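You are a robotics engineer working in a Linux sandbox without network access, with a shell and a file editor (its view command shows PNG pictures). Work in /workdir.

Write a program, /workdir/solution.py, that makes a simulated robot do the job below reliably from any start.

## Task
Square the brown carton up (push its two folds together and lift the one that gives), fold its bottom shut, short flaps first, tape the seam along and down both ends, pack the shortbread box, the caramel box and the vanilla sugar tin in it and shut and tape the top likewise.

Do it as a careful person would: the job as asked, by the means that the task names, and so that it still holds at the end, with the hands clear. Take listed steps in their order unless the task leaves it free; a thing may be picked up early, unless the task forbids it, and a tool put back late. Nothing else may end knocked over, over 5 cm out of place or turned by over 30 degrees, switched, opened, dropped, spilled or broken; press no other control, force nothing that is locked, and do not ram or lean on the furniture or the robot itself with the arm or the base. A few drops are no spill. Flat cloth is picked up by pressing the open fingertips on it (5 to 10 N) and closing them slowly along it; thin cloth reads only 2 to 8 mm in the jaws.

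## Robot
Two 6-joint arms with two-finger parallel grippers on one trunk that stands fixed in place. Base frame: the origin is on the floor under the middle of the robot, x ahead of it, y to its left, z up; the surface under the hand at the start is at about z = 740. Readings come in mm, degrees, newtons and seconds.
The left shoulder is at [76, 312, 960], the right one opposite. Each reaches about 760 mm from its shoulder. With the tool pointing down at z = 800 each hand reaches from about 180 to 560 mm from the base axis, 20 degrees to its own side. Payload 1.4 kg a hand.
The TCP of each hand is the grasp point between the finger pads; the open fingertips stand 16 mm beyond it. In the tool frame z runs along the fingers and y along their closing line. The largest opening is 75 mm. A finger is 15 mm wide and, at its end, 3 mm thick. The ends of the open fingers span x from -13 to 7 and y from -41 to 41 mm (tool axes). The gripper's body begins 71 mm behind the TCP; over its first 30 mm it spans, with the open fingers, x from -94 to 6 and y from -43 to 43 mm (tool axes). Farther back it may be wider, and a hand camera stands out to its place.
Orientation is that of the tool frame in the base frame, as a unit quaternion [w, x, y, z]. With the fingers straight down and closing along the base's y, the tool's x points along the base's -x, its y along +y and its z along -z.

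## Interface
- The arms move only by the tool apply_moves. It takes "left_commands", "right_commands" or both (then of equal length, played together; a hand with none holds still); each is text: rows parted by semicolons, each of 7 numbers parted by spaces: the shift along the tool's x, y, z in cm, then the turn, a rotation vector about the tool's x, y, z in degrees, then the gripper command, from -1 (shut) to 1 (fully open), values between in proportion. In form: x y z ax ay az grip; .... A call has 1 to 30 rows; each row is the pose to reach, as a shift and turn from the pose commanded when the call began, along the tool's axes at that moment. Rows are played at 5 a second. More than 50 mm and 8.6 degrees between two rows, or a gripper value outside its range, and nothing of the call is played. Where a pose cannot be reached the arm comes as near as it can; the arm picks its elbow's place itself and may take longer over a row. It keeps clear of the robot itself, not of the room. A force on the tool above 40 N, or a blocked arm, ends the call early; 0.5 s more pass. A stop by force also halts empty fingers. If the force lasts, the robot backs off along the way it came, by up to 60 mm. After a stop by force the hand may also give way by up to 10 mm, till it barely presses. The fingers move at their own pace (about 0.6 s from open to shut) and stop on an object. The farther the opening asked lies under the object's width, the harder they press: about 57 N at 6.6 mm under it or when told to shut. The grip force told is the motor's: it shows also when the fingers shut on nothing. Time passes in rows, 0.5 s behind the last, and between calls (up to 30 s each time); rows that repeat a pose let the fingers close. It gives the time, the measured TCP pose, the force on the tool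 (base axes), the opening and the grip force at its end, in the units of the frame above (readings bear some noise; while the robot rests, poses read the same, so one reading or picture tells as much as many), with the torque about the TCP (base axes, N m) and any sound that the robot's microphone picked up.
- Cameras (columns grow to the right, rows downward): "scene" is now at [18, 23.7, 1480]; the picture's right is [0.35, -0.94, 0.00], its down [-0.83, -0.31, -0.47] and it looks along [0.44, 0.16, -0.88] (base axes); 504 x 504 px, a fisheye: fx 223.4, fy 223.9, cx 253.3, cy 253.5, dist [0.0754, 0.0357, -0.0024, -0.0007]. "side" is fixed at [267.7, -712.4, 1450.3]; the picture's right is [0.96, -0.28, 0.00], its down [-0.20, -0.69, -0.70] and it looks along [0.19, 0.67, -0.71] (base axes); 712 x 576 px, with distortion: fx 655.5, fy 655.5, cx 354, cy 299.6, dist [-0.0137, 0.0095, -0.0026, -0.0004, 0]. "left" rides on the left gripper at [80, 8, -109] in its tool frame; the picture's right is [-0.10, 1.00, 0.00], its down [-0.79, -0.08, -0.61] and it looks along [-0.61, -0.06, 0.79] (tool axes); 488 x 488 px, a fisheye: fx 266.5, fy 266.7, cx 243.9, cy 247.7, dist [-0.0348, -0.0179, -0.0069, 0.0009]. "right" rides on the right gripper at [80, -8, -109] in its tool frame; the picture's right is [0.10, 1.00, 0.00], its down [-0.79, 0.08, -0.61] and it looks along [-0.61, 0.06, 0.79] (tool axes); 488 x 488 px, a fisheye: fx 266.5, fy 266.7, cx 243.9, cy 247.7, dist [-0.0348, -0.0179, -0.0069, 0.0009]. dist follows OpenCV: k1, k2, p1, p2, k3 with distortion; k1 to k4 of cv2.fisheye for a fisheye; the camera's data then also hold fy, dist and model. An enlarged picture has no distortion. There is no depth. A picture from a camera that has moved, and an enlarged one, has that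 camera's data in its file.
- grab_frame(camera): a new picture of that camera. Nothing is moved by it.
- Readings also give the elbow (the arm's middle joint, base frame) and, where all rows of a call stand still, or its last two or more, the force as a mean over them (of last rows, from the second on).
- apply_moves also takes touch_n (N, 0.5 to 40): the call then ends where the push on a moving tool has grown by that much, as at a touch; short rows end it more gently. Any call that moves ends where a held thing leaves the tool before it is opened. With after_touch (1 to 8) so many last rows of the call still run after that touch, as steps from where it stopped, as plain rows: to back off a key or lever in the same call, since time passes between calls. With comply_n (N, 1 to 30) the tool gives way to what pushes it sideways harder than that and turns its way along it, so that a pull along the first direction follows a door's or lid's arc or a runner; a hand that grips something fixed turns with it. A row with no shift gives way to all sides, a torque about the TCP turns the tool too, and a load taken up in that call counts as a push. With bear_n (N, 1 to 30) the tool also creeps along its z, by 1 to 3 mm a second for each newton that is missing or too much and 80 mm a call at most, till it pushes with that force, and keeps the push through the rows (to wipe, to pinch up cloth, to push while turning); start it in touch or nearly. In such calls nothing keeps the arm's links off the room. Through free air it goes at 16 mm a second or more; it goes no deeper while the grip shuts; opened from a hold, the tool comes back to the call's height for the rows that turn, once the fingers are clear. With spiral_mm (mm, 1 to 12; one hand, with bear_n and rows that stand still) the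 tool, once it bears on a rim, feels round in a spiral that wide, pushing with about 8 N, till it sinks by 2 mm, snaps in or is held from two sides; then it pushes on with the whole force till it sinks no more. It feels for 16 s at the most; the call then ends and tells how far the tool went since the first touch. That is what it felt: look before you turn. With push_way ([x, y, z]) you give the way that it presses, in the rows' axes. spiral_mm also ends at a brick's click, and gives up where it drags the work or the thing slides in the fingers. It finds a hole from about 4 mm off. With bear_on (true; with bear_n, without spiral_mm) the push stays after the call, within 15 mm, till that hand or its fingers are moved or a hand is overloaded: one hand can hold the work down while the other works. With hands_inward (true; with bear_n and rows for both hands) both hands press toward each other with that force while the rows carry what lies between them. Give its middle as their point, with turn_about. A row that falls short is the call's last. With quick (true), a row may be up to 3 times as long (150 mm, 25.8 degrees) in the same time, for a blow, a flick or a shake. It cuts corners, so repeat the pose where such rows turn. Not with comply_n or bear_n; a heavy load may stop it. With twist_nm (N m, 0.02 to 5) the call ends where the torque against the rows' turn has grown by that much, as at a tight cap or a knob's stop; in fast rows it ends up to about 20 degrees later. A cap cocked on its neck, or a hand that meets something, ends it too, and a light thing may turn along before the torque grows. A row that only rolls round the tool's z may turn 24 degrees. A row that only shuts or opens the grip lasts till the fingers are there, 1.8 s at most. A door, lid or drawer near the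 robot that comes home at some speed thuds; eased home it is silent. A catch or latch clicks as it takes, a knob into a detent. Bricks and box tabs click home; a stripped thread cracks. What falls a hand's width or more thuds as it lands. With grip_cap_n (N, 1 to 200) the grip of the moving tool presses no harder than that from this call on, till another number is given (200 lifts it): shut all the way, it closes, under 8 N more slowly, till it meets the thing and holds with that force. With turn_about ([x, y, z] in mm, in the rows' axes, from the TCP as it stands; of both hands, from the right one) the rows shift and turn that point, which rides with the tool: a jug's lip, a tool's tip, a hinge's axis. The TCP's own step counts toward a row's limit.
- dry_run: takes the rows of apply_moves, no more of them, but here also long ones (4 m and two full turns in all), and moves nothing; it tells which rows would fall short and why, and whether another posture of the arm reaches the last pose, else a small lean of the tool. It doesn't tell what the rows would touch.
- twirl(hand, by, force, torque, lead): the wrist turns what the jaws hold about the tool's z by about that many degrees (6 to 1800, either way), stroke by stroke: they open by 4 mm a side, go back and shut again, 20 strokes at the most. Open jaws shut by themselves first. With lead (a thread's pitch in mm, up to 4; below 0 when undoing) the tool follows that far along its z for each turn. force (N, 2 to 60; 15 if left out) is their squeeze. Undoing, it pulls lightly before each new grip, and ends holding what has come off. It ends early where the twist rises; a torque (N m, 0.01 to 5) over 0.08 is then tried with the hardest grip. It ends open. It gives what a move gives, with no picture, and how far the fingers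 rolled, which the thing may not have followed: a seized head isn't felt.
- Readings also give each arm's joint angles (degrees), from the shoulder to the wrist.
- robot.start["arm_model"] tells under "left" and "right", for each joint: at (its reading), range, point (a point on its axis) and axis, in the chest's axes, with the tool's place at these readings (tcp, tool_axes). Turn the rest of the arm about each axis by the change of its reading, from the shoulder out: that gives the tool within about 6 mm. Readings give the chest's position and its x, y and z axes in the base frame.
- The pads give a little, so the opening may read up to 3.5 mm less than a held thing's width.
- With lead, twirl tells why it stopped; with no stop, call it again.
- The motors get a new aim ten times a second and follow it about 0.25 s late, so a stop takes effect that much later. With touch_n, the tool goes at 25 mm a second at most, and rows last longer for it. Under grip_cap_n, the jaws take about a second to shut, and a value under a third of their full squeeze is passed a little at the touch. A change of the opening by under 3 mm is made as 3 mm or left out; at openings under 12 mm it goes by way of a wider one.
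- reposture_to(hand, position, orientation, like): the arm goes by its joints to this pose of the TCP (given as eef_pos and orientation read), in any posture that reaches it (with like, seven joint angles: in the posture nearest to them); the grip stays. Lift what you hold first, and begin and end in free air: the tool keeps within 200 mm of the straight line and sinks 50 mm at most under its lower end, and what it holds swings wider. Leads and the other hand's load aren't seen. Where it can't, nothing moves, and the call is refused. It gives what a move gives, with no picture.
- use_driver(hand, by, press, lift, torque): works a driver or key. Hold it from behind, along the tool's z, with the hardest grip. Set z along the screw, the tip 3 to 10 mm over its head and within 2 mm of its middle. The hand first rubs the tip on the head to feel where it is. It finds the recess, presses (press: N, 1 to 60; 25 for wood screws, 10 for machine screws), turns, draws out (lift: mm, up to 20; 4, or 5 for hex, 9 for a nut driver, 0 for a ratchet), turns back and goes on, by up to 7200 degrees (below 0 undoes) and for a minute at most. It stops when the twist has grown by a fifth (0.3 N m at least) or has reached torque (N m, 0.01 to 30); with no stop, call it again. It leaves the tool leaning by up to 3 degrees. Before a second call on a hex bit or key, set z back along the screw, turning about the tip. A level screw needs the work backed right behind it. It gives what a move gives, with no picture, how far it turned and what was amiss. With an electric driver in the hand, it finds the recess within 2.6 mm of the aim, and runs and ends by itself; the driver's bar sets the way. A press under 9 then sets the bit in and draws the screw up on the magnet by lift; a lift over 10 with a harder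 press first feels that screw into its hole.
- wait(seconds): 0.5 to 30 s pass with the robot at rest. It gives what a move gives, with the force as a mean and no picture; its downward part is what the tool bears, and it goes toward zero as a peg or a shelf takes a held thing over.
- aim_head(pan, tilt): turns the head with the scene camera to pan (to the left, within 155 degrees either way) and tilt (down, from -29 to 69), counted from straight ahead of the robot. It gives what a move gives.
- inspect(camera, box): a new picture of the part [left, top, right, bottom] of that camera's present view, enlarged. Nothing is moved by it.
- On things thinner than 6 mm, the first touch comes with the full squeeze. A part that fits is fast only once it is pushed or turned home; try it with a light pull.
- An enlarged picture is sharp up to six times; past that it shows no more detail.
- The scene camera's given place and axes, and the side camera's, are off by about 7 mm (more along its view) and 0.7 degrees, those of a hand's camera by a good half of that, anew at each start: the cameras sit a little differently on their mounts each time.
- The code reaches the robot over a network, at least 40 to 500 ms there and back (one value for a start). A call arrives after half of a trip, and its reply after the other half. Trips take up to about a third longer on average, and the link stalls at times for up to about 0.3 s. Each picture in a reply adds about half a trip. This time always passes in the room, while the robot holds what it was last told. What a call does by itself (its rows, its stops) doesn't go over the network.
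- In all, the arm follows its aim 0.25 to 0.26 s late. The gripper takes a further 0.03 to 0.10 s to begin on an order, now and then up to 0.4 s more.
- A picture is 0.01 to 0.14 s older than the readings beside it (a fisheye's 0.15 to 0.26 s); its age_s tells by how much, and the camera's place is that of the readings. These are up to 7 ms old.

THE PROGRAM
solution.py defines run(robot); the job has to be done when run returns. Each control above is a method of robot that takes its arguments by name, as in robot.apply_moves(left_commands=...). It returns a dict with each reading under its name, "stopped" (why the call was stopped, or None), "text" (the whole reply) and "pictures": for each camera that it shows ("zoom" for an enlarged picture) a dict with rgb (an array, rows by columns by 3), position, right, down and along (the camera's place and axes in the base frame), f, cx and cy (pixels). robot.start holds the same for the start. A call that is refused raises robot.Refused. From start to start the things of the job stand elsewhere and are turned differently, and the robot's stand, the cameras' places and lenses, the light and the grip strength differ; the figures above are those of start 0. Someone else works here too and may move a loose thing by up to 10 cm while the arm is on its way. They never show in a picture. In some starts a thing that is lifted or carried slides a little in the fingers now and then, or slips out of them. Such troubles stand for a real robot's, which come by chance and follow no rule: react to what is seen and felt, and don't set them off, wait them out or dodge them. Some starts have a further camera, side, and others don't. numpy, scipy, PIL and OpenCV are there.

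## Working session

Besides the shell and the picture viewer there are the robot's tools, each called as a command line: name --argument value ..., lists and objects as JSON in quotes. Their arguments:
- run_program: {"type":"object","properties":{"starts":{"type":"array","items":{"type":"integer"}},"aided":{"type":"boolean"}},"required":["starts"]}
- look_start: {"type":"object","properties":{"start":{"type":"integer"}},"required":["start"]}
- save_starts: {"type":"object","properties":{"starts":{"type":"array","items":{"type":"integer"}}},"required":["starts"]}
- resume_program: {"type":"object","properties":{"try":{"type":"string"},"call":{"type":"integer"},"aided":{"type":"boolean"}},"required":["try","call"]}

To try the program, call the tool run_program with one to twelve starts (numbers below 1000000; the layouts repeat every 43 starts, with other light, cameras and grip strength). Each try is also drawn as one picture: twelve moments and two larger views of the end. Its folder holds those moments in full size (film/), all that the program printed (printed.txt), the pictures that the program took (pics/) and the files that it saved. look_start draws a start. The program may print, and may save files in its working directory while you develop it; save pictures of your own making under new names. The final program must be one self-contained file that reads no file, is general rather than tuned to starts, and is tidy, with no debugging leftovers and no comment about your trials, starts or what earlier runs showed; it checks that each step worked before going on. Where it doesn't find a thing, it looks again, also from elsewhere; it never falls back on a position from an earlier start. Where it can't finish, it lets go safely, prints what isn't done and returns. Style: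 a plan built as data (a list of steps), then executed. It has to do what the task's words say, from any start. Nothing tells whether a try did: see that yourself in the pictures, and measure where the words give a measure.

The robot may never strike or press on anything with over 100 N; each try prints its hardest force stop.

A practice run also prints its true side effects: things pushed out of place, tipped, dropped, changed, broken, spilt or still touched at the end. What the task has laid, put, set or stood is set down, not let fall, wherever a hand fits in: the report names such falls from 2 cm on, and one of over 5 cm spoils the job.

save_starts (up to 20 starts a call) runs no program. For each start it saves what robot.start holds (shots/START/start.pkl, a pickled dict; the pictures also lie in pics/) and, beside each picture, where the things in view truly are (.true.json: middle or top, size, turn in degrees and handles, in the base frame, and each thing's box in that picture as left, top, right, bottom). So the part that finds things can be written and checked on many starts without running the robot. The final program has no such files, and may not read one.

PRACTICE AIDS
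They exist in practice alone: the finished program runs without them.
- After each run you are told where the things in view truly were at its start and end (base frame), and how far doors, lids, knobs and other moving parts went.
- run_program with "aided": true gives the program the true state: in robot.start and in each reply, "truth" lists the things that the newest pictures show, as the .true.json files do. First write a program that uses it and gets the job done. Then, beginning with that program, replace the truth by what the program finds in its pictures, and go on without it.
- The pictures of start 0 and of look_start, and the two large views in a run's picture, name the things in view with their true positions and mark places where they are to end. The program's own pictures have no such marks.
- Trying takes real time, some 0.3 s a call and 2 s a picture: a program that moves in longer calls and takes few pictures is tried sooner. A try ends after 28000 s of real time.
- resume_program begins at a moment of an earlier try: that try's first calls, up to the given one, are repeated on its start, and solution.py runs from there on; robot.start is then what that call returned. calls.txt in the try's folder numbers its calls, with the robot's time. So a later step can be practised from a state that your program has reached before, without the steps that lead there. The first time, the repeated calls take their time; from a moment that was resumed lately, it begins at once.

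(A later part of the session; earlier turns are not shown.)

```bash
cd /workdir/dev; sed -n 312,345p job.py; cat strokes.py
```

```text
            for beside in (1, 3):
                if not long and bench.form.flaps[beside] >= LEANING:
                    self.spread(beside)
            (hand, keys), = self.approach(plan).items()
            folded = with_flaps(bench.form, usual, side)
            unfolded = bench.form if long else with_flaps(bench.form, LEANING, 1, 3)
            bench.expect(folded, unfolded, with_flaps(unfolded, usual / 2, side))
            rig.go(hand, keys[1], step=7)
            rig.go(hand, keys[2], step=8)
            rig.go(hand, *keys[3:], step=6)
            rig.call("wait", seconds=seconds)
            show(rig,'folded',[hand],True)
            tip = rig.tip(hand)
            rig.go(hand, *poses_of(keys[7:3:-1]), keys[4].pose.moved(45 * Z), step=12)
            bench.expect(*(folded._replace(skew=skew) for skew in {folded.skew, (folded.skew + 90) / 2, 90}))
            bench.aside(hand)
            along, _, height = bench.find_carton().local(tip)
            if long:
                bench.measure_flap(side, range(-12, 68, 2))
            elif height < -8 and abs(along) < HALF[0] - 15:
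                bench.measure_flap(side, range(50, 100, 2))
            else:
                bench.expect(with_flaps(bench.form, LEANING, 1, 3))
                bench.measure_flap(side, range(-12, 44, 2))
            print('   rest',bench.form.flaps,bench.form.skew,'tip %.0f %.0f'%(along,height)); state()
        if bench.form.flaps[side] < 45:
            raise Trouble("the flap does not stay down")

    def crimp(self, side):
        """Pinches a folded short flap far in, so that it stays level: one that stands proud jams the long flaps."""
        def plan(carton):
            hand, *how = planner.crimping(carton, side)[1]
            rig.set_jaws(75, hand)
            return {hand: crimp_stroke(carton, side, *how)}


# ---------------------------------------------------------------- the carton
#
# A standing carton's frame lies in the middle of its walls' upper rim, with x along the seam to the
# robot's left. Its sides count from there: 0 left end, 1 near side, 2 right end, 3 far side.
# A lying carton's frame lies on the table under its middle, with x from its open end away.

HALF = (112.0, 76.5)
WALL, FLAP, CARD = 101.0, 75.0, 3.0
TALL, SHORT = WALL + FLAP + 0.5, WALL + CARD
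PINCH_OPENING, PINCH_RADIUS = 64.0, 52.0
CLAMP_SPOT = vec(-28, 0, 28)
SLIDE_LAG, LEANING = 6.0, 5
FINGERS = np.array([(x, side * y, z) for x, y, z in ((-4, 3, TIP), (7, 3, TIP), (-50, 15, -34), (7, 15, -34))
                    for side in (1, -1)])


def hinge(carton, side):
    """A frame on the middle of a flap's crease: x outward, y along the crease."""
    return (carton * Pose(R=turn(Z, 90 * side))).along(HALF[side % 2], 0, 0)


def on_flap(crease, angle, radius, along=0.0):
    return crease.at(-radius * sin(angle), along, radius * cos(angle))


def flap_panel(side, angle):
    crease, half = hinge(Pose(), side).along(0.5, 0, 1.5 * (side % 2)), HALF[1 - side % 2] - 1.5
    return crease.at(0, -half, 0), 2 * half * crease.R[:, 1], on_flap(crease, angle, FLAP) - crease.p


def carton_panels(flaps, height, skew=90):
    walls = [(crease.at(1.5, -half, 0), 2 * half * crease.R[:, 1], -height * Z)
             for side in range(4) for crease, half in [(hinge(Pose(), side), HALF[1 - side % 2] + 1.5)]]
    shear = np.array([X, (cos(skew), sin(skew), 0), Z])
    return [np.array(panel) @ shear for panel in walls + [flap_panel(side, angle) for side, angle in enumerate(flaps)]]


def tube_panels(skew, length=TALL + FLAP):
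    """The lying, open carton, with its ends' walls raised to an angle."""
    rise = 2 * HALF[1] * vec(0, -cos(skew), sin(skew))
    corners = [vec(-length / 2, y, 3) for y in (HALF[0], -HALF[0])]
    corners += [corners[1] + rise, corners[0] + rise]
    return [(a, b - a, length * X) for a, b in zip(corners, corners[1:] + corners[:1])]


def ground(carton):
    """The frame on the table under a standing carton, with x away from the robot."""
    return flat_pose(*carton.p[:2], TABLE, carton.yaw - 90)


def finger(flat, along, y, z, lean, tilt):
    """Shut fingers beside a lying carton, leaning their tips to its left and forward."""
    return tip_at(flat.at(along, y, z), flat.R @ turn(Y, -tilt) @ turn(X, lean) @ DOWN)


def drag_strokes(flat, goal, along, tilt):
    """Slides the flat carton under a fingertip of each hand."""
    way = unit(goal.p - flat.p)
    return {hand: [Key(finger(frame, along, 110 * s - 75, z, -20 * s, tilt), push * (0.7 * pull * way - Z))
                   for frame, z, push, pull in ((flat, 60, 0, 0), (flat, 15, 0, 0), (flat, 3, 4, 0), (goal, 3, 4, 1),
                                                (goal, 3, 2, 0), (goal, 60, 0, 0))] for hand, s in SIGN.items()}


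def beside_fold(flat, hand, gap, z, along, tilt):
    return finger(flat, along, *((HALF[0] + gap, z, -22) if hand == "left" else (-265 - gap, z, 0)), tilt)


def squeeze_keys(flat, along, tilt, push, angle, lean=0):
    """A fingertip against each fold of the carton, when its right wall has risen to an angle."""
    y, z = -112 - 152 * cos(angle), (152 - angle / 4) * sin(angle)
    return {"left": Key(finger(flat, along, 111 + angle / 20, 0, -22 - angle / 12, tilt),
                        -push * flat.R[:, 1] - (3 + push / 6) * Z),
            "right": Key(finger(flat, along, y, z, lean, tilt), push * flat.R[:, 1] - max(0, 2 - angle) * Z)}


def squeeze_strokes(flat, along, tilt):
    """Pushes the flat carton's folds together and follows the right one up."""
    rows = [squeeze_keys(flat, along, tilt, *row) for row in (
        (3, 0), (9, 1), (16, 4), (4, 45), (3, 60, -3), (3, 75, -6), (2, 85, -9), (2, 95, -10))]
    rows += [{"left": finger(flat, along, 118, 4, -30, tilt), "right": finger(flat, along, y, z, 0, tilt)}
             for y, z in ((-170, 135), (-205, 132), (-250, 150))]
    return {hand: [beside_fold(flat, hand, -25, 60, along, tilt)] + [row[hand] for row in rows] for hand in HANDS}


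def overturn_strokes(tube, skew, shift, along, tilt):
    """Raises the leaning walls by their crest and tips them over so far that they spring back to square.

    The left hand keeps the carton from sliding until the crest can be pressed down.
    """
    def crest(angle, slid, out=0.0, push=0.0, pin=0.0):
        point = tube.at(along, -112 - slid - 150 * cos(angle), 4 + 150 * sin(angle))
        R = tube.R @ turn(Y, -tilt) @ turn(X, np.interp(angle, (50, 95), (0, -42))) @ DOWN
        force = tube.R @ (push * vec(0, sin(angle), cos(angle)) + pin * vec(0, cos(angle), -sin(angle)))
        return Key(Pose(point - R @ vec(0, 7 + out, -14), R), force, point)

    def foot(y, z, lean=-30, push=0.0):
        return Key(finger(tube, along, y, z, lean, tilt), -push * tube.R[:, 1])

    left = [foot(135, 50), foot(124, 10), foot(117, 6)]
    right = [Key(crest(skew, 0, 25).pose.moved(50 * Z)), crest(skew, 0, 25), crest(skew, 0, 5)]
    for angle, share, push, pin in ((50, 0.1, 1.5, 0), (70, 0.5, 2.5, 0), (88, 1, 3, 1), (100, 1, 3, 7)):
        if angle > skew + 5 or pin > 1:
            left.append(foot(111 - share * shift, 7, min(-30, -0.45 * angle), push / sin(angle) + 0.5))
            right.append(crest(angle, share * shift, 0, push, pin))
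    over = [crest(angle, shift, out, push, pin) for angle, out, push, pin in (
        (112, 0, 2.5, 6), (128, 0, 3, 4), (115, 0, 1, 0), (100, 0, 0, 0), (88, 0, 0, 0), (85, 40, 0, 0))]
    return {"left": left, "right": right}, foot(135 - shift, 90, -45), over


def laid(height):
    """A standing carton's frame in that of the same carton lying on its near side."""
    return Pose(((FLAP - height) / 2, 0, HALF[1] + 1.5), aim(-X, Y))


def tipped(carton, height, angle):
    """A standing carton tipped about the lower edge of its near side."""
    return carton.turned(carton.R[:, 0], -angle, carton.at(0, HALF[1] + 1.5, -height))


def raising(lying, goal, height, bend, sag):
    """From lying to standing at a goal: rows of the carton's pose, the pinched flap's outward bend and the push down on it.

    The carton hangs with its foot nearly under the fingers; it is carried so, set down and then turned about its foot.
    To spare the wrist, the flap is bent outward at the start and may sag inward at the end.
    """
    risen, top = tipped(lying * laid(height), height, -90), math.degrees(math.atan2(height + PINCH_RADIUS, 2 * HALF[1]))
    return [(tipped(risen.blend(goal, share), height, 90 - angle).moved(lift * Z), flap, push)
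            for angle, share, lift, flap, push in (
                (0, 0, 0, bend, 0), (top / 2, 0, 2, max(12, bend - 24), 0), (top - 11, 1, 18, 24, 0), (top - 10, 1, 5, 24, 1),
                (top + 6, 1, 7, 14, 2.5), (top / 2 + 47, 1, 6, 6 - sag / 2, 2), (90, 1, 1, -sag, 2))]


def flap_grip(carton, side, facing, roll, along, bend=0.0, flap=None):
    """The tool pinching a flap: facing one way along the crease, leaning along it by roll, and bent outward.

    The flap is bent as far as the tool, unless an angle is given for it.
    """
    point = on_flap(hinge(carton, side), -(bend if flap is None else flap), PINCH_RADIUS, along)
    return Pose(point, hinge(carton, side).R @ turn(Y, bend) @ turn(X, roll) @ aim(-Z, facing * Y))


def pinch_stroke(path, side, grip):
    """Comes on to a flap, pinches it and carries the carton along a path."""
    (start, bend, _), balls = path[0], hand_balls(PINCH_OPENING)[:14]
    reaching = flap_grip(start, side, *grip, bend, 0)
    centres = hinge(start, side).local(reaching.at(balls[:, :3]))
    depth = FLAP - np.min((centres[:, 2] - balls[:, 3])[(centres[:, 0] < 0) & (np.abs(centres[:, 1]) < HALF[0] + 10)])
    outside = reaching.moved((depth + 16) * start.R[:, 2])
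    keys = [Key(flap_grip(pose, side, *grip, flap), -push * Z) for pose, flap, push in path]
    return [outside.moved(60 * (1 - start.R[2, 2]) * Z), outside, reaching, *keys,
            keys[-1].pose.moved(50 * Z - 22 * keys[-1].pose.R[:, 2])]


def sliding(carton, goal):
    """The path along which an upright flap takes the standing carton to a goal."""
    return [(carton, 0, 0), (goal, 0, 0), (goal, 0, 2)]


def spreading(carton, bend):
    """The path along which an upright flap is bent outward and let back."""
    return [(carton, 0, 0), (carton, 3, 4), (carton, bend / 2, 4), (carton, bend, 4), (carton, bend / 2, 1), (carton, 6, 0)]


def tow_stroke(top, goal, spot, push, heading, tilt):
    """Presses on a spot of a thing's top and takes it along to a goal."""
    way = unit(goal.at(*spot, 0) - top.at(*spot, 0))
    return [Key(finger(pose.along(*spot, 0).turned(Z, heading - 90), 0, 0, z, 0, tilt), share * push * (0.25 * pull * way - Z))
            for pose, z, share, pull in ((top, 80, 0, 0), (top, 35, 0, 0), (top, 5, 1, 0), (goal, 5, 1, 1))]


def rolling(start, goal, follow):
    """The tall carton rolled away from the robot on to its far side: rows of its middle and of how far the hands have turned.

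    Start and goal lie on the table under its middle, with x forward.
    The hands follow it up to an angle; then its edge is set down and the table turns it the rest of the way.
    """
    def posed(angle, share, lift):
        forward = up * (sin(angle) - 1) - ahead * cos(angle)
        middle = share * forward * X + (ahead * sin(angle) + up * cos(angle) + lift) * Z
        return start.blend(goal, share) * Pose(middle, turn(Y, angle)), min(angle, follow)

    ahead, up, last = HALF[1] + 1.5, TALL / 2, min(follow, 80)
    return [posed(*row) for row in ((0, 0, 0), (8, 0, 10), (last / 2, 0.45, 14), (last, 1, 12), (last, 1, 0),
                                    (45 + last / 2, 1, -2), (90, 1, -4))]


def clamp_stroke(hand, path, roll, lean, tilt):
    """One hand's part in clamping the carton's ends between the fingertips and taking it along a path.

    The fingertips lie behind its centre of mass, so that its weight turns it the same way.
    """
    s = SIGN[hand]

    def key(row, gap, push, lift=0.0):
        pose, turned = row
        seam = pose.R[:, 1]
        R = np.column_stack([cross(seam, Z), seam, Z]) @ turn(Y, turned - tilt) @ turn(X, -s * lean) @ turn(Z, s * roll)
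        return Key(tip_at(pose.at(CLAMP_SPOT + s * (HALF[0] + 4 + gap) * Y) + lift * Z, R @ DOWN), -s * push * seam)

    return [key(path[0], 40, 0, 40), key(path[0], 14, 0), key(path[0], 0, 2), *(key(row, 0, 7) for row in path),
            key(path[-1], 3, 0, 4), key(path[-1], 35, 0, 25)]


def fold_stroke(carton, side, first, roll, tilt, slope):
    """Folds a flap from an angle by pressing down, first on its rim with a slope of the shut fingers, then with their tips.

    The hand is rolled about itself and tilted along the crease; it leans inward as far as the slope asks.
    A short flap is bent past level; over a long one the hand rises to clear the other.
    """
    crease, long = hinge(carton, side), side % 2
    R = turn(X, tilt) @ turn(Z, roll) @ aim(-Z, X)
    slopes = np.radians(np.arange(120))
    reach = -FINGERS @ R.T @ np.array([np.sin(slopes), 0 * slopes, np.cos(slopes)])
    own = np.argmax(reach[4:].max(0) >= reach[:4].max(0))
    end, root = FINGERS[reach[:4, own].argmax()], FINGERS[4 + reach[4:, own].argmax()]
    R = turn(Y, slope - own) @ R
    flank = end + 22 * (root - end) / np.linalg.norm((R @ (root - end))[::2])
    along = np.clip(R[1] @ (end - vec(-25, 0, -60)), -45, 45)
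    angles = [first - 5, first - 5, first, max(first + 5, 14), max(first + 8, 38), 90 - slope]
    if long:
        rows = zip(angles + [76, 84, 90, 93], (0, 0, 16, 16, 14, 12, 12, 13, 13, 15), [25, -2] + [0] * 8, [0] * 6 + [10, 20, 24, 24])
    else:
        rows = zip(angles + [82, 92, 108, 124], (0, 0, 12, 12, 7, 6, 6, 6, 7, 7), [25, -2] + [0] * 8, [0] * 10)
    keys = []
    for angle, push, lift, rise in rows:
        axes = turn(Y, rise) @ R
        if angle <= 90 - slope:
            touching, radius = flank, FLAP
        else:
            touching, radius = min(FINGERS[:4], key=lambda corner: axes @ corner @ vec(cos(angle), 0, sin(angle))), 53
        point = on_flap(crease, angle, radius, along + R[1] @ (touching - end)) + (lift + CARD * long) * Z
        keys.append(Key(Pose(point - crease.R @ axes @ touching, crease.R @ axes), -push * Z, point))
    return keys


def crimp_stroke(carton, side, facing, tilt, along):
    """Presses a half-folded short flap into the carton with one fingertip, while the other comes down outside the wall."""
    crease = hinge(carton, side)
    R = crease.R @ turn(X, -facing * tilt) @ aim(-Z, facing * Y)
    return [Key(tip_at(crease.at(-inset, facing * along, up), R), -push * Z)
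            for inset, up, push in ((5, 85, 0), (5, 35, 0), (5, 0, 4), (9, -30, 6))]


# ---------------------------------------------------------------- the tape gun
#
# Its frame has x from the handle to the roller and z up as it lies on its side.

GUN_WEIGHT, GUN_CENTRE = 4.3, vec(35, 0, 0)
GUN_BALLS = np.array([(a, -20, 0, 17) for a in range(-140, -10, 25)]
                     + [(39 + 32 * cos(t), 6 + 32 * sin(t), c, 24) for t in range(0, 360, 45) for c in (-8, 8)]
                     + [(a, b, c, 14) for a, b in ((100, -35), (125, -35), (140, -49)) for c in (-16, 16)], float)


def gun_grip(lean, working=True):
    """The tool on the handle, in the gun's frame; for work its camera looks toward the roll."""
    return Pose((-48 if working else -55, -20, 0), turn(Y, -lean) @ aim(-Z, X if working else -X))


def reaching(pose):
    return [pose.along(0, 0, -65), pose]


def lifting(pose):
    return [pose.moved(18 * Z), reaching(pose)[0]]


def gun_balls(grip):
    return [np.column_stack([grip.local(GUN_BALLS[:, :3]), GUN_BALLS[:, 3]])]


def gun_at(carton, along, up, slant):
    """The gun over the seam's line, with its roller at a place and its handle rising at a slant."""
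    R = turn(Y, -slant) @ np.column_stack([-X, Z, Y])
    return carton * Pose(vec(along, 0, up) - R @ GUN_ROLLER, R)


def tape_stroke(carton, grip, places):
    """Keys from rows of the roller's place, the slant and the pushes along the seam and down."""
    return [Key(gun_at(carton, along, up, slant) * grip, carton.R @ vec(forward, 0, -down), carton.at(along, 0, up))
            for along, up, slant, forward, down in places]


def up_the_end(push):
    return (-150, -55, 110, 0, 0), (-123, -55, 110, 0, 0), (-123, -55, 110, push, 0), (-123, -5, 105, push, 0)


def down_the_end(push):
    return (124, -10, 38, 0, 1), (123, -13, 38, -push / 2, 1), (123, -20, 38, -push, 1), (123, -58, 38, -push, 1)


def cutting(slant):
    return (123, -58, 48, -6, 1), (123, -58, slant, -5, 0)


ON_TO_THE_TOP = (-122, 12, 95, 2, 0), (-110, 22, 85, 0, 0), (-98, 19, 80, 0, 1), (-92, 16, 80, 1, 5), (-55, 16, 80, 1, 7)
ALONG_THE_SEAM = (-20, 16, 65, 1, 7), (20, 16, 50, 1, 7), (60, 16, 42, 1, 7), (95, 16, 38, 1, 7)
OVER_THE_EDGE = (110, 16, 38, 1, 5), (117, 14, 38, 1, 3), (123, 6, 38, 0, 2)
OFF_THE_END = (126, -58, 55, 0, 0), (150, -50, 55, 0, 0), (160, 40, 55, 0, 0)
PIN_OPENING = 42.0
PINS = [*product([0], (60, 72), (-70, -62, -55, -78)), *product([180], (60, 72), (-55, -70))]


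def hold_stroke(carton, pitch, yaw):
    """Presses both long flaps down near the left end, with a fingertip on each."""
    R = carton.R @ turn(Z, yaw) @ turn(Y, 90 - pitch) @ aim(-Z, X)
    return [Key(Pose(carton.at(75, 0, up) - R @ vec(5, 0, TIP), R), -push * Z)
            for up, push in ((75, 0), (45, 0), (25, 8), (8, 15), (4, 18))]


def pin_stroke(carton, roll, lean, heading):
    """Pins the carton to the table with both fingers, and draws it toward the roller; unrolled, they hold it best."""
    R = carton.R @ turn(Z, heading) @ turn(Y, lean) @ turn(Z, roll) @ DOWN
    return [Key(tip_at(carton.at(70 - roll / 10, -55, up), R), carton.R @ vec(pull, 0, -push))
            for up, push, pull in ((45, 0, 0), (12, 0, 0), (7, 18, 0), (7, 18, 3))]


# ---------------------------------------------------------------- the goods
#
# Their frames lie in their middles, with x along their length.

GRIP_DEPTH = 22.0


def goods_grip(size, ahead, facing, pitch=0, tilt=0, twist=0):
    """The tool on a box's long sides, some way ahead of its middle, with the camera facing one of its ends.

    A tilt or twist across the box is gone once the fingers have shut: the box turns to lie flat between them.
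    """
    return tip_at(vec(facing * ahead, 0, size[2] / 2 - GRIP_DEPTH + abs(tilt) / 7),
                  turn(Z, twist) @ turn(X, tilt) @ turn(Y, pitch) @ aim(-Z, facing * X))


def goods_balls(size, grip):
    centres = np.outer(np.linspace(-1, 1, 5) * (size[0] / 2 - 18), X)
    return np.column_stack([grip.local(centres), np.full(5, math.hypot(*size[1:]) / 2 - 3)])


def lane_stroke(carton, size, lane, facing, lean):
    """Lowers a box lengthwise on to one side of the floor.

    The hand weaves, so that first its heel and then its camera pass the short flaps, and tilts away from the wall.
    """
    end, tilt = 2 * CARD + size[2] - GRIP_DEPTH + 3.5, math.copysign(8, lane)
    keys = [tip_at(carton.at(facing * ahead, share * lane, up - SHORT),
                   carton.R @ turn(X, share * tilt - lean * (up > 150)) @ aim(-Z, facing * X))
            for ahead, share, up in ((12, 0, 202 + size[2] - GRIP_DEPTH), (12, 0, 165), (12, 0, 105), (6, 0.6, 90), (-12, 1, 78),
                                     (-12, 1, 56), (-3, 1, end + 8), (-3, 1, end))]
    return keys + [Key(keys[-1], -3 * Z)]


def top_stroke(carton, size, base, lean):
    """Lays a box crosswise on the others, out of the short flaps' way; the near flap passes between hand and camera."""
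    end = 2 * CARD + base + size[2] - GRIP_DEPTH
    keys = [tip_at(carton.at(0, 24, up - SHORT), carton.R @ turn(X, -lean * (up > 150)) @ aim(-Z, Y))
            for up in (204 + size[2] - GRIP_DEPTH, 165, 125, end + 8, end)]
    return keys + [Key(keys[-1], -3 * Z)]
```

```bash
cd /workdir/dev; cat plan.py; cat final.py; cat dbg.py
```

```text
# ---------------------------------------------------------------- choosing how and where

AMPLE, ENOUGH, BARELY = 15.0, 3.0, -2.0
ARMS_APART = 35.0


def poses_of(keys):
    return [key if isinstance(key, Pose) else key.pose for key in keys]


def lead_for(hand, key):
    """How far the command has to lead the tool for the whole force of a key."""
    return key.pose.gap(aim_of(hand, key, 10 * LEAD))[0]


def arm_in(hand, poses, opening, padding=0.0):
    """The balls that cover an arm in some poses, with a padding around its links."""
    balls = hand_balls(opening)
    centres, radii = arm_balls(hand, [joints_for(hand, pose) for pose in poses], balls)
    return centres, radii + padding * (np.arange(len(radii)) >= len(balls))


class Planner:
    """Picks, among the ways to do a thing, one that the arms reach with room to spare."""

    def __init__(self, bench):
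        self.bench = bench

    def ease(self, hand, keys, opening=0.0, carried=(), beside=None, panels=(), ignore=("carton",)):
        """The least of the joints' margins (degrees) and of the room around the arm, weighted alike.

        The arm is to keep clear of the other hand's key beside it, and all but the fingers' ends of the panels.
        """
        least = AMPLE
        for pose in poses_of(keys):
            least = min(least, margin(hand, pose))
            if least < 0:
                return -50.0
        least = min(least, *(margin(hand, aim_of(hand, key)) + 4 for key in keys))
        postures = [joints_for(hand, pose) for pose in poses_of(keys)]
        arm = arm_balls(hand, postures, np.vstack([hand_balls(opening)[6:], *carried]))
        boxes = [box for name, box in self.bench.boxes.items() if name not in ignore]
        room = [clearance(arm, boxes).min()]
        if beside is not None:
            aims = arm_in(hand, [aim_of(hand, key) for key in keys], opening)
            room += [clearance(arm, (), arm_in(other(hand), [beside.pose], PIN_OPENING, ARMS_APART + 10)).min(),
                     clearance(aims, (), arm_in(other(hand), [aim_of(other(hand), beside)], 25, ARMS_APART)).min()]
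        room += [2 * (panel_distance(arm[0], *panel) - arm[1]).min() for panel in panels]
        return min(least, min(room) / 1.5 + 3)

    def both(self, strokes):
        return min(self.ease(hand, keys) for hand, keys in strokes.items())

    @staticmethod
    def best(options, judge, wanted=AMPLE):
        """The ease of the first option that is as easy as wanted, or else of the easiest, and that option."""
        best = -99.0, None
        for option in options:
            best = max(best, (judge(*option), option), key=lambda pair: pair[0])
            if best[0] >= wanted:
                break
        return best

    def footing(self, frame, half, ignore=("carton",), overhang=10):
        """How far a rectangle on the table stays from the table's edge and from the things on it."""
        rim = frame.at(outline(-vec(*half, 0), 2 * half[0] * X, 2 * half[1] * Y, 15)[:, :3]) * (1, 1, 0) + (TABLE + 5) * Z
        return min(rim[:, 0].min() - self.bench.edge + overhang,
                   *(box_distance(rim, *box).min() for name, box in self.bench.boxes.items() if name not in ignore))

    def folding(self, carton, side, wanted=10):
        """The hand with which to fold a flap, and its roll, tilt and slope; a long flap takes a stiff posture."""
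        def judge(hand, *how):
            keys = fold_stroke(carton, side, -3, *how)
            ease = self.ease(hand, keys[::3], panels=panels)
            if ease > 0:
                ease = min(ease, *(margin(hand, pose) + 5 for pose in poses_of(keys)))
            return min(ease, AMPLE + (0.9 * LEAD - lead_for(hand, keys[3])) / 2) if ease > 0 and side % 2 else ease

        options = product(HANDS, range(-165, 181, 15), range(-45, 46, 15), (22, 17))
        options = sorted(options, key=lambda how: abs(how[1]) / 3 + abs(how[2]) + abs(how[3] - 22))
        panels = placed([flap_panel(k, 0 if k % 2 else 85) for k in range(4) if k % 2 != side % 2], carton)
        return self.best(options, judge, wanted)

    def crimping(self, carton, side, wanted=10):
        """The hand with which to pinch a short flap toward its wall, and which way it faces, its tilt and its place."""
        def judge(hand, *how):
            return self.ease(hand, crimp_stroke(carton, side, *how), 40, panels=panels)

        panels = placed([flap_panel(k, -3) for k in (1, 3)], carton)
        options = [(hand, facing, tilt, along) for tilt in (10, 20, 0, 30) for hand in HANDS[::-1] for facing in (1, -1)
                   for along in (15, 30, 0)]
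        return self.best(options, judge, wanted)

    def taping(self, carton, wanted=AMPLE, leans=(15, 25, 5, 35)):
        """The ease of the whole run with the gun, the lean of the grip on it, and how the left hand holds and pins."""
        def running(grip, places, beside=None):
            return self.ease("right", tape_stroke(carton, grip, places), 22, gun_balls(grip), beside, ignore=both)

        def helping(grip, places, stroke, drawback=0.0):
            ease = self.ease("left", stroke[:1] + stroke[-1:], PIN_OPENING, ignore=both) - drawback
            return ease if ease < 0 else min(ease, running(grip, places, stroke[-1]))

        def judge(lean):
            grip, first, last = gun_grip(lean), up_the_end(5)[::2] + ON_TO_THE_TOP[::2], down_the_end(7) + cutting(57)[1:]
            least = running(grip, first + ALONG_THE_SEAM + last + OFF_THE_END)
            if least < BARELY - 3:
                return least
            held, hold = self.best(product((60, 70, 50), (0, -20, 20)),
                                   lambda *how: helping(grip, first[::4], hold_stroke(carton, *how)), min(wanted, least))
            pinned, pin = self.best(PINS, lambda *how: helping(grip, last, pin_stroke(carton, *how), how[0] / 22), min(wanted, least))
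            hows[lean] = lean, hold, pin
            return min(least, held, pinned)

        both, hows = ("carton", "gun"), {}
        ease, (lean,) = self.best(zip(leans), judge, wanted)
        return ease, hows.get(lean)

    def handling(self, poses, grip):
        """How easily the gun is taken by a grip and lifted, or laid down, at some poses."""
        keys = [Key(key, force, key.at(grip.local(GUN_CENTRE))) for pose in poses
                for key, force in zip([pose * grip, *lifting(pose * grip)], (None, GUN_WEIGHT * Z, GUN_WEIGHT * Z))]
        return self.ease("right", keys, 55, ignore=["gun"])

    def gun_moving(self, gun, goal):
        """The grip by which the gun is best moved from one pose to another."""
        grips = [(gun_grip(lean, working),) for lean in (15, 0, 30, -15, 45) for working in (False, True)]
        return self.best(grips, lambda grip: self.handling((gun, goal), grip), 10)

    def parking(self, gun, grip, wanted):
        """A pose for the gun, near the one it has, in which the hand reaches a grip."""
        def judge(place):
            room = min(self.footing(place.along(x, y, 0), half, ("gun", "gun board"), 150)
                       for x, y, half in ((-70, -18, (80, 25)), (75, 0, (85, 65))))
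            ease = min(self.handling([place], grip), room / 2)
            return min(ease, self.gun_moving(gun, place)[0]) if ease > 0 else ease

        board, half = self.bench.boxes["gun board"]
        places = [gun.turned(Z, yaw, gun.at(GUN_HUB)).moved(vec(x, y, 0))
                  for yaw in range(-60, 121, 10) for x in range(-150, 31, 30) for y in (0, -20, 20, 40)]
        places = [place for place in places if np.all(np.abs(board.local(place.at(GUN_CENTRE))[:2]) < half[:2] - 25)] or places
        return self.best(zip(sorted(places, key=lambda place: np.dot(gun.gap(place), (0.2, 1)))), judge, wanted)

    def sealing(self, carton, sides=range(4), wanted=10):
        """The ease of folding some flaps and of taping, at one place."""
        least = self.taping(carton, wanted)[0]
        for side in sides:
            least = min(least, self.folding(carton, side, wanted)[0]) if least > ENOUGH else least
        return least

    def sealing_place(self, height):
        """A free place where all flaps can be folded and taped."""
        usual = flat_pose(450, -150, TABLE + height, 130)
        places = [usual.moved(vec(x, y, 0)).turned(Z, yaw) for x in range(-105, 40, 15) for y in range(-120, 41, 20)
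                  for yaw in (-15, -12, -8, -4, 0, 2)]
        places = [(place, self.footing(place, vec(*HALF) + 2))
                  for place in sorted(places, key=lambda place: np.dot(usual.gap(place), (1, 3)))]
        ease, (place, _) = self.best([(place, room) for place, room in places if room > 10][:80],
                                     lambda place, room: min(self.sealing(place), room / 2), 10)
        if ease < 0:
            raise Trouble("there is no place to seal the carton at")
        return place

    def elbow_room(self, flat, along):
        """The room around the flat carton, and for a finger beside each of its folds."""
        left, right = (self.footing(flat.along(along, y, 0), (25, 2)) for y in (112, -265))
        return min(left - 8, right - 6, self.footing(flat.along(0, -75, 0), (126, 186), overhang=35) + 3)

    def squeezing(self, flat):
        """How easily the flat carton is squeezed where it lies, and where and with what tilt the fingers do it."""
        def judge(*how):
            hardest = [arm_in(hand, [aim_of(hand, key, SIDEWAYS_LEAD)], 0) for hand, key in squeeze_keys(flat, *how, 25, 6).items()]
            room = min((box_distance(centres, *STAND) - radii).min() for centres, radii in hardest)
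            return min(self.elbow_room(flat, how[0]), self.both(squeeze_strokes(flat, *how)), room / 2 + 5)

        return self.best(((along, tilt) for tilt in (8, 0, 14) for along in (0, -25, 25)), judge, 10)

    def flat_place(self, flat):
        """Where to slide the flat carton, so that it can be squeezed and later be raised by its near end."""
        def room(place):
            return min((place.at(0, -60, 0)[0] - 365) / 5, self.elbow_room(place, 0), 9)

        def judge(place):
            ease = min(room(place), self.squeezing(place)[0])
            return min(ease, self.overturning(place, 42)[0] + 4) if ease > 0 else ease

        places = [flat.moved(vec(x, y, 0)).turned(Z, yaw, flat.at(x, y - 75, 0))
                  for x in range(-60, 101, 20) for y in range(-48, 49, 6) for yaw in (0, -8, 8)]
        places.sort(key=lambda place: np.dot(flat.gap(place), (1, 4)) - 30 * room(place))
        ease, (place,) = self.best(zip(places[:30] + places[30:300:9]), judge, room(places[0]) - 1)
        return flat if judge(flat) > min(ease - 3, ENOUGH) else place

    def overturning(self, tube, skew):
        """How far to slide the leaning carton while tipping it over, and where and with what tilt the fingers do it."""
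        def judge(shift, *how):
            strokes, away, over = overturn_strokes(tube, skew, shift, *how)
            room = self.footing(tube.along(0, 22 - shift, 0), (126, HALF[0] + 22))
            return min(room + 10, self.both(strokes), self.ease("left", [away]), self.ease("right", over))

        shifts = sorted((100, 65, 35, 0), key=lambda shift: abs(tube.p[1] - shift + 160))
        return self.best(product(shifts, (0, -25, 25), (15, 25, 5, 35)), judge, 8)

    @staticmethod
    def flap_grips(side, bend):
        """The grips on a flap with which the hand stays clear of the carton, before and after it shuts."""
        def room(grip, flap, opening):
            balls = hand_balls(opening)
            centres = flap_grip(Pose(), side, *grip, bend, flap).at(balls[:, :3])
            return min((panel_distance(centres, *panel) - balls[:, 3])[14 * (k == 4 + side and not opening):].min()
                       for k, panel in enumerate(carton_panels([-flap * (k == side) for k in range(4)], TALL)))

        grips = [(facing, roll, -share * roll) for roll in sorted(range(-70, 71, 10), key=abs)
                 for facing in (1, -1) for share in (0.4, 1.0)]
        return [grip for grip in grips if min(room(grip, 0, PINCH_OPENING), room(grip, bend, 0)) > 2]

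    def raising(self, lying, height, goal):
        """The place, a goal or one near it, at which to stand the carton up, and the hand and its grip on the upper flap."""
        def keys(place, grip, bend, sag=0):
            return pinch_stroke(raising(lying, place, height, bend, sag), 3, grip)

        def room(place):
            rims = np.vstack([outline(*panel, 25) for panel in carton_panels((0,) * 4, height)])[:, :3]
            swept = np.vstack([row[0].at(rims) for row in raising(lying, place, height, 0, 0)[2:]])
            return min(box_distance(swept, *box).min() for box in (STAND, self.bench.boxes["leaflet"]))

        def judge(place, hand, grip, bend, sag):
            return min(self.ease(hand, keys(place, grip, bend, sag)[4:], 30), starts[hand, grip, bend]) - sag / 12

        starts = {(hand, grip, bend): self.ease(hand, keys(goal, grip, bend)[:4], PINCH_OPENING) - bend / 15 - abs(grip[2]) / 40
                  for bend in (15, 28, 40, 50) for grip in self.flap_grips(3, bend) for hand in HANDS}
        hows = sorted(starts, key=starts.get, reverse=True)
        hows = hows[:max(12, sum(ease > 4 for ease in starts.values()))]
        places = [flat_pose(x, y, TABLE + height, heading) for x in range(290, 460, 25) for y in range(-280, 30, 35)
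                  for heading in (80, 95, 110)]
        places = [place for place in sorted(places, key=lambda place: np.dot(goal.gap(place), (1, 2)))
                  if self.footing(place, vec(*HALF) + 2) > 14 and room(place) > 2]
        return self.best([(goal, *how, sag) for sag in (0, 12) for how in hows] * int(room(goal) > 2)
                         + [(place, *how, sag) for sag in (0, 12) for place in places[:30] for how in hows[:12]], judge, 4)

    def clamping(self, path, wanted=10):
        """The ease of clamping the carton along a path, and how each hand is turned so that the carton swings past it."""
        def judge(hand, *how):
            keys = clamp_stroke(hand, path, *how)
            x, y, z = (path[0][0].local(keys[3].pose.at(balls[:, :3])) - CLAMP_SPOT).T
            room = np.min(np.maximum(SIGN[hand] * y - HALF[0] - 2, np.hypot(x, z) - swing) - balls[:, 3]) + 6
            return min(room, self.ease(hand, keys[-1:2:-2] + keys[:2])) if room > 0 else -50.0

        swing = math.hypot(HALF[1] - CLAMP_SPOT[0], TALL / 2 + CLAMP_SPOT[2])
        balls, turned, least, hows = hand_balls(0)[6:], path[-1][1], AMPLE, {}
        options = list(product((0, 30, 60, -30, 90, -60, 120, -90), (45, 35, 60), range(0, 106, 15)))
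        options.sort(key=lambda how: abs(how[2] - turned / 2 - 20) / 2 + abs(how[0]) / 3 + abs(how[1] - 45))
        for hand in HANDS[::-1]:
            ease, hows[hand] = self.best(options, lambda *how: judge(hand, *how), wanted)
            least = min(least, ease)
            if least < 0:
                break
< truncated lines 258-261 >
...       """How one of some upright flaps is best taken along a path: the ease, the hand's opening and its stroke."""
        strokes = ((hand, pinch_stroke(path, side, grip))
                   for side in sides for hand in HANDS[::-1] for grip in self.flap_grips(side, max(row[1] for row in path)))
        ease, only = self.best(strokes, lambda hand, keys: self.ease(hand, keys, PINCH_OPENING), 7)
        return ease, PINCH_OPENING, dict([only])

    def towing(self, carton, goal, shut, stalls):
        """How the carton is best slid by its top: the ease, the hands' opening and their strokes.

        Fingertips near opposite corners also turn it; else one hand presses behind its middle, so that it does not tip.
        Each time that the carton has not followed, the other way is taken and the push is harder.
        """
        def best_stroke(hands, spot, push, headings, tilts, opening):
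            strokes = ((hand, tow_stroke(carton, goal, spot, push + 1.5 * min(stalls, 4), *how))
                       for how in product(headings, tilts) for hand in hands)
            return self.best(strokes, lambda hand, keys: self.ease(hand, keys, opening), 7)

        for x, y in ((88, -40), (88, 40), (60, 45), (60, -45)) if shut and stalls % 2 == 0 else ():
            (left, one), (right, another) = (
                best_stroke([hand], (x * s, y * s), 7, (-30 - 40 * s, -30, -30 - 80 * s), (25, 10, 40, -10), 0)
                for hand, s in SIGN.items())
            if min(left, right) > ENOUGH:
                return min(left, right), 0, dict([one, another])
        x, y, _ = unit(carton.local(goal.p))
        ease, only = best_stroke(HANDS[::-1], (-25 * x, -math.copysign(40, y)), 10, (0, -25, 25), (25, 10, 40, -10, 55), PINCH_OPENING)
        return ease, PINCH_OPENING, dict([only])

    def rolling_place(self, carton):
        """A free place near the carton, from which the hands can roll it over."""
        places = [flat_pose(x, y, carton.p[2], yaw) for x in range(360, 460, 20) for y in range(-220, -100, 20) for yaw in (112, 100)]
        places.sort(key=lambda place: np.dot(carton.gap(place), (1, 3)))
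        return self.best(zip(places), lambda place: self.footing(place, vec(*HALF) + 2))[1][0]

    def rolling(self, start, goal):
        """The path along which to roll the carton over to a free place, from which it can be stood up at a goal."""
        def judge(place, follow):
            ease = self.clamping(rolling(start, place, follow), 7)[0]
            return min(ease, self.raising(place, SHORT, goal)[0] + 3) if ease > ENOUGH else ease - 20

        usual = flat_pose(420, -170, TABLE, 12)
        places = [usual.moved(vec(x, y, 0)).turned(Z, yaw) for x in range(-75, 60, 25) for y in range(-90, 150, 30)
                  for yaw in (-24, -12, 0, 12)]
        places = [place for place in sorted(places, key=lambda place: np.dot(usual.gap(place), (1, 3)))
                  if self.footing(place, (TALL / 2, HALF[0] + 2)) > 8]
        return self.best(product(places[:25], (65, 90)), judge, 7)

    def taking(self, hand, name, place, *how):
        """How easily a hand takes one of the goods from a place, or leaves it there."""
        pose = place * goods_grip(2 * self.bench.boxes[name][1], PACKING[name][0], *how)
        return self.ease(hand, [pose, reaching(pose)[0], pose.moved(30 * Z)], 75, ignore=[name])

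    def picking(self, hand, name, place, steepest=0):
        """How a hand best takes one of the goods from a place; the right one has to hold it squarely."""
        hows = [(1,), (-1,)] if hand == "right" else sorted(
            product((1, -1), range(-steepest, steepest + 1, 15), range(-21, 22, 7), (0, -10, 10, -18, 18)),
            key=lambda how: np.dot(np.abs(how[1:]), (1, 2.5, 2.5)))
        return self.best(hows, lambda *how: self.taking(hand, name, place, *how), 12)

    def free_spots(self, name):
        """Places on the bare table between the arms for one of the goods, with room for the fingers."""
        half = self.bench.boxes[name][1]
        places = [flat_pose(x, y, TABLE + half[2], yaw) for x in range(250, 480, 15) for y in range(-120, 141, 15)
                  for yaw in range(0, 180, 20)]
        places.sort(key=lambda place: math.hypot(place.p[0] - 340, place.p[1]))
        return (place for place in places if self.footing(place, half[:2] + (0, 10), [name], 5) > 10)

    def relaying(self, name, pitch):
        """A place at which the left hand can leave one of the goods for the right one, and which way it faces there."""
        def judge(place, facing):
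            ease = self.taking("left", name, place, facing, pitch)
            return min(ease, max(self.picking("right", name, place)[0], ENOUGH)) if ease > 0 else ease

        spots = self.free_spots(name)
        spots = chain(islice(spots, 100), islice(spots, 0, None, 7))
        return self.best(((place, facing) for place in spots for facing in (1, -1)), judge, 7)

    def drawing(self, name):
        """How the left hand best draws one of the goods nearer: the ease, the stroke, and where its top is and goes."""
        place, half = self.bench.boxes[name]
        out = unit((place.p - arm_base("left")) * (1, 1, 0))
        top = Pose(place.p + (np.abs(place.R[2]) @ half - 5) * Z, aim(Z, cross(Z, out)))
        goal = top.moved(-50 * out)
        strokes = [tow_stroke(top, goal, (0, 0), 5, 0, tilt) for tilt in range(30, 85, 5)]
        ease, (stroke,) = self.best(zip(strokes), lambda keys: self.ease("left", keys, 25, ignore=[name]), 10)
        return ease, stroke, top, goal

    def packing(self, carton, name):
        """The ease of lowering one of the goods into the carton, and the stroke that does it."""
        size, lane = 2 * self.bench.boxes[name][1], PACKING[name][1]
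        strokes = [lane_stroke(carton, size, lane, facing, lean) if lane else top_stroke(carton, size, 40, lean)
                   for lean in (0, 6, 12) for facing in (1, -1)]
        ease, (stroke,) = self.best(zip(strokes), lambda keys: self.ease("right", keys, size[1], ignore=("carton", name)), 7)
        return ease, stroke

    def filling(self, carton, names):
        """How easily some goods are brought into the carton, were it to stand at a place."""
        boxes, kept = self.bench.boxes, self.bench.boxes["carton"]
        boxes["carton"] = carton.along(0, 0, FLAP - TALL / 2), vec(HALF[0] + 2, HALF[1] + 6, TALL / 2)
        least = min(self.packing(carton, name)[0] for name in names)
        if least > 0:
            least = min(least, self.relaying(names[0], 0)[0])
        boxes["carton"] = kept
        return least

    def packing_place(self, names):
        """A free place for filling the carton, as near as can be to where it will be sealed."""
        sealing = self.sealing_place(SHORT)
        places = [sealing.moved(vec(x, y, 0)).turned(Z, yaw) for x in range(-75, 30, 25) for y in range(-150, 31, 30)
                  for yaw in (0, -15, -30)]
        places = [place for place in sorted(places, key=lambda place: np.dot(sealing.gap(place), (1, 2)))
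                  if self.footing(place, vec(*HALF) + 2) > 10]
        return self.best(zip(places), lambda place: self.filling(place, names), 7)[1][0]


def carry_out(job, what, step, *arguments):
    """Does a step, and begins it anew after trouble. Tells whether it has worked out."""
    for job.attempt in range(ATTEMPTS):
        try:
            if job.attempt:
                job.recover()
            step(job, *arguments)
            return True
        except Exception as trouble:
            print("Trying to %s: %s" % (what, trouble))
    return False


def run(robot):
    job = Job(robot)
    for number, step in enumerate(PLAN):
        if not carry_out(job, *step):
            for ending in ENDING:
                carry_out(job, *ending)
            print("Not done:", "; ".join(what for what, *_ in PLAN[number:]))
            return
    print("The carton is packed and taped.")


# ======================= dev only
np.set_printoptions(precision=1, suppress=True, linewidth=200)
TRUTH = {}; CALLS=[0]; FRAME=[Pose()]
def fm(v,n=0): return '('+' '.join('%.*f'%(n,x) for x in v)+')'
_call=Rig.call
def _counted(self,name,**a):
    r=_call(self,name,**a); CALLS[0]+=1
    for t in r.get('truth') or []: TRUTH[t['name'].replace('brown carton ', '').replace('brown ','')] = t
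    if r.get('stopped') and 'touch_n' not in a: print('   !stop',CALLS[0],str(r['stopped'])[:70]); show(self,'',st=True)
    for l in r['text'].split('\n'):
        if any(w in l for w in ('out of reach','leant','slid','slip','left the')) or l.startswith('heard') and set(l[6:].replace(',',' ').split())-{'rip'}: print('   !',CALLS[0],l[:130])
    return r
Rig.call=_counted
def show(rig, tag='', hands=HANDS, st=False):
    s = '%-7s' % (tag,); F=FRAME[0]
    for h in hands:
        p = rig.pose(h)
        s += ' %s%s F%s' % (h[0].upper(), fm(F.local(p.at(0,0,16))), fm(rig.force(h)@F.R))
        if 0.3<rig.opening(h)<74: s+=' o%.1f'%rig.opening(h)
    print(s, end='' if st else '\n')
    if st: state('',keys=st)
def state(tag='', keys=True):
    T=TRUTH; s = ' <%s> ' % tag
    if 'carton' in T: s += 'c%s y%.0f t%s ' % (fm(FRAME[0].local(T['carton']['centre'])), T['carton']['yaw'], T['carton']['tilt'])
    for k in sorted(T, key=lambda k: k.split()[::-1]):
        if 'now' in T[k]:
            n=''.join(w[0] for w in k.split()[:2])
            if (keys is True and (abs(T[k]['now'])>2 and n not in('bw','rw') or n=='lw')) or (keys is not True and n in keys): s += '%s=%.0f ' % (n, T[k]['now'])
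    print(s)
def ctruth():
    """middle of the walls; x toward the left wall, y toward the back wall"""
    g=lambda n:vec(*TRUTH[n]['centre'])
    l,r=g('left wall'),g('right wall'); c=(l+r)/2; x=unit(l-r); y=g('back wall')-g('carton'); y=unit(y-x*(x@y))
    return Pose(c,np.column_stack([x,y,np.cross(x,y)]))
def gtruth():
    g=TRUTH['red tape gun']; c=vec(*g['centre']); h=vec(*g['handles'][0])-c
    return flat_pose(*c, math.degrees(math.atan2(-h[1],-h[0]))-10.4)
SIDE=[None]
def side(rig,point,size):
    if SIDE[0] is None:
        try: SIDE[0]=View(rig.call('grab_frame',camera='side')['pictures']['side'])
        except Exception: SIDE[0]=False
    v=SIDE[0]
    if not v: return
    uv=v.project(np.array(point,float)); r=size/2*v.f[0]/np.linalg.norm(point-v.pose.p)
    rig.call('inspect',camera='side',box=[int(a) for a in (max(0,uv[0]-r*1.23),max(0,uv[1]-r),min(712,uv[0]+r*1.23),min(576,uv[1]+r))])
def ck(job,name):
    import pickle,base64,io,zlib
    rig=job.rig; job.bench.edges=None if name[0]!='!' else job.bench.edges; keep=rig.robot,rig.now; rig.robot=rig.now=None
    if rig.head is not None: rig.head.rgb=None
    G=globals()
    class P(pickle.Pickler):
        def persistent_id(self,o): return o.__name__ if isinstance(o,type) and G.get(o.__name__) is o and o.__module__==__name__ else None
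    b=io.BytesIO(); P(b).dump((CALLS[0],FRAME[0],job)); rig.robot,rig.now=keep
    open('ck_%s.txt'%name,'w').write("{'calls':%d,'data':%r}"%(CALLS[0],base64.b64encode(zlib.compress(b.getvalue())).decode()))
def boot(robot):
    import pickle,base64,io,zlib
    if 'RESUME' not in globals(): return Job(robot)
    G=globals()
    class U(pickle.Unpickler):
        def persistent_load(self,n): return G[n]
    CALLS[0],FRAME[0],old=U(io.BytesIO(zlib.decompress(base64.b64decode(RESUME['data'])))).load()
    job=Job(robot)
    for new,o in ((job.rig,old.rig),(job.bench,old.bench),(job,old)):
        new.__dict__.update({k:v for k,v in o.__dict__.items() if k not in('rig','bench','robot','now')})
    return job
def struth(H):
    c=ctruth(); x=c.R[:,0]*(1 if c.R[1,0]>0 else -1)
    return flat_pose(*c.p[:2],740+H,math.degrees(math.atan2(x[1],x[0])))
_find=Bench.find; _fit=fit; SC=[]; QUIET=[False]
def fit(*a,**k):
    r=_fit(*a,**k); SC.append(r[0]); return r
def _f(self,name,cands,shift,swing,hand=None):
    SC.clear(); P,k=_find(self,name,cands,shift,swing,hand); T=None; n=len(cands); extra=''
    try:
        if name=='carton':
            f=self.forms[k]; extra='sk%.0f %s'%(f.skew,'' if f.flaps else 'lying')
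            if f.flaps: T=struth(f.size)
            else: c=TRUTH['carton']; T=flat_pose(*c['centre'][:2],740,wrap(c['yaw']+90,180))
        elif name=='tape gun': T=gtruth()
    except KeyError: pass
    if not QUIET[0] or len(SC)>n: print('  see %s %s sc %.2f%s %s'%(name[:9],fm([*P.p[:2],P.yaw]),max(SC[-n:]),' (retry %.2f)'%max(SC[:n]) if len(SC)>n else '',extra), '' if T is None else 'err '+fm([*(P.p-T.p)[:2],wrap(P.yaw-T.yaw,180)],1))
    return P,k
Bench.find=_f
def spy(cls,name):
    f=getattr(cls,name); depth=spy.depth
    def g(self,*a,**k):
        depth[0]+=1
        try: r=f(self,*a,**k)
        finally: depth[0]-=1
        if depth[0]==0 and not QUIET[0]: print('  plan',name,str(('%.0f'%r[0],r[1],*[list(x) for x in r[2:]]) if isinstance(r,tuple) else r).replace(' | z 0.00 0.00 1.00',''))
        return r
    setattr(cls,name,g)
spy.depth=[0]
for n in('crimping','folding','taping','sealing_place','overturning','clamping','raising','rolling','parking','packing_place','relaying','towing','pinching','drawing','squeezing'): spy(Planner,n)
def tip_angle():
    c=ctruth(); return c
def cstate(tag=''):
    c=ctruth(); x=c.R[:,0]; f=cross(x,Z); print('   <%s> mid%s head %.0f roll %.0f ang %.0f lw %.0f'%(tag,fm(c.p),math.degrees(math.atan2(x[1],x[0])),math.degrees(math.asin(x[2])),math.degrees(math.atan2(c.R[:,1]@f,c.R[2,1])),TRUTH['left wall']['now']))

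def gun_err(job):
    """true gun in the frame of the believed gun: centre shift, dip and yaw of the handle"""
    g=TRUTH['red tape gun']; P=job.rig.pose('right')*job.held['right'][1].inv()
    c=P.local(g['centre']); h=unit(P.local(g['handles'][0])-c); h0=unit((-93,-17,0))
    R=Rotation.align_vectors([h],[h0])[0].as_matrix()
    return 'dc%s rot%s droller%s'%(fm(c),fm(rotvec(R)),fm(Pose(c,R).at(GUN_ROLLER)-GUN_ROLLER))
def roller(job):
    G=job.rig.pose('right')*job.held['right'][1].inv(); C=job.bench.carton; d=-G.R[:,0]@C.R
    return 'roller%s slant %.0f F%s'%(fm(C.local(G.at(GUN_ROLLER))),math.degrees(math.atan2(d[2],d[0])),fm(job.rig.force('right')@C.R))

def drive(robot,first=0,last=99):
    import time,traceback
    job=boot(robot)
    for number,(what,step,*arguments) in list(enumerate(PLAN))[first:last]:
        for job.attempt in range(ATTEMPTS):
            print('== %d %s [%d] call %d t %.0f cpu %.0f'%(number,what,job.attempt,CALLS[0],job.rig.now['clock'],time.process_time()))
            try:
                step(job,*arguments); break
            except Exception as trouble:
                print("TROUBLE",repr(trouble),'@',[f.name for f in traceback.extract_tb(trouble.__traceback__)][1:]); state()
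                try: job.recover()
                except Exception as t2: print('TROUBLE in recover',t2)
        else:
            print('GAVE UP'); return job
        e=job.bench.edges; ck(job,str(number+1)); job.bench.edges=e
    print('FINISHED'); return job
```

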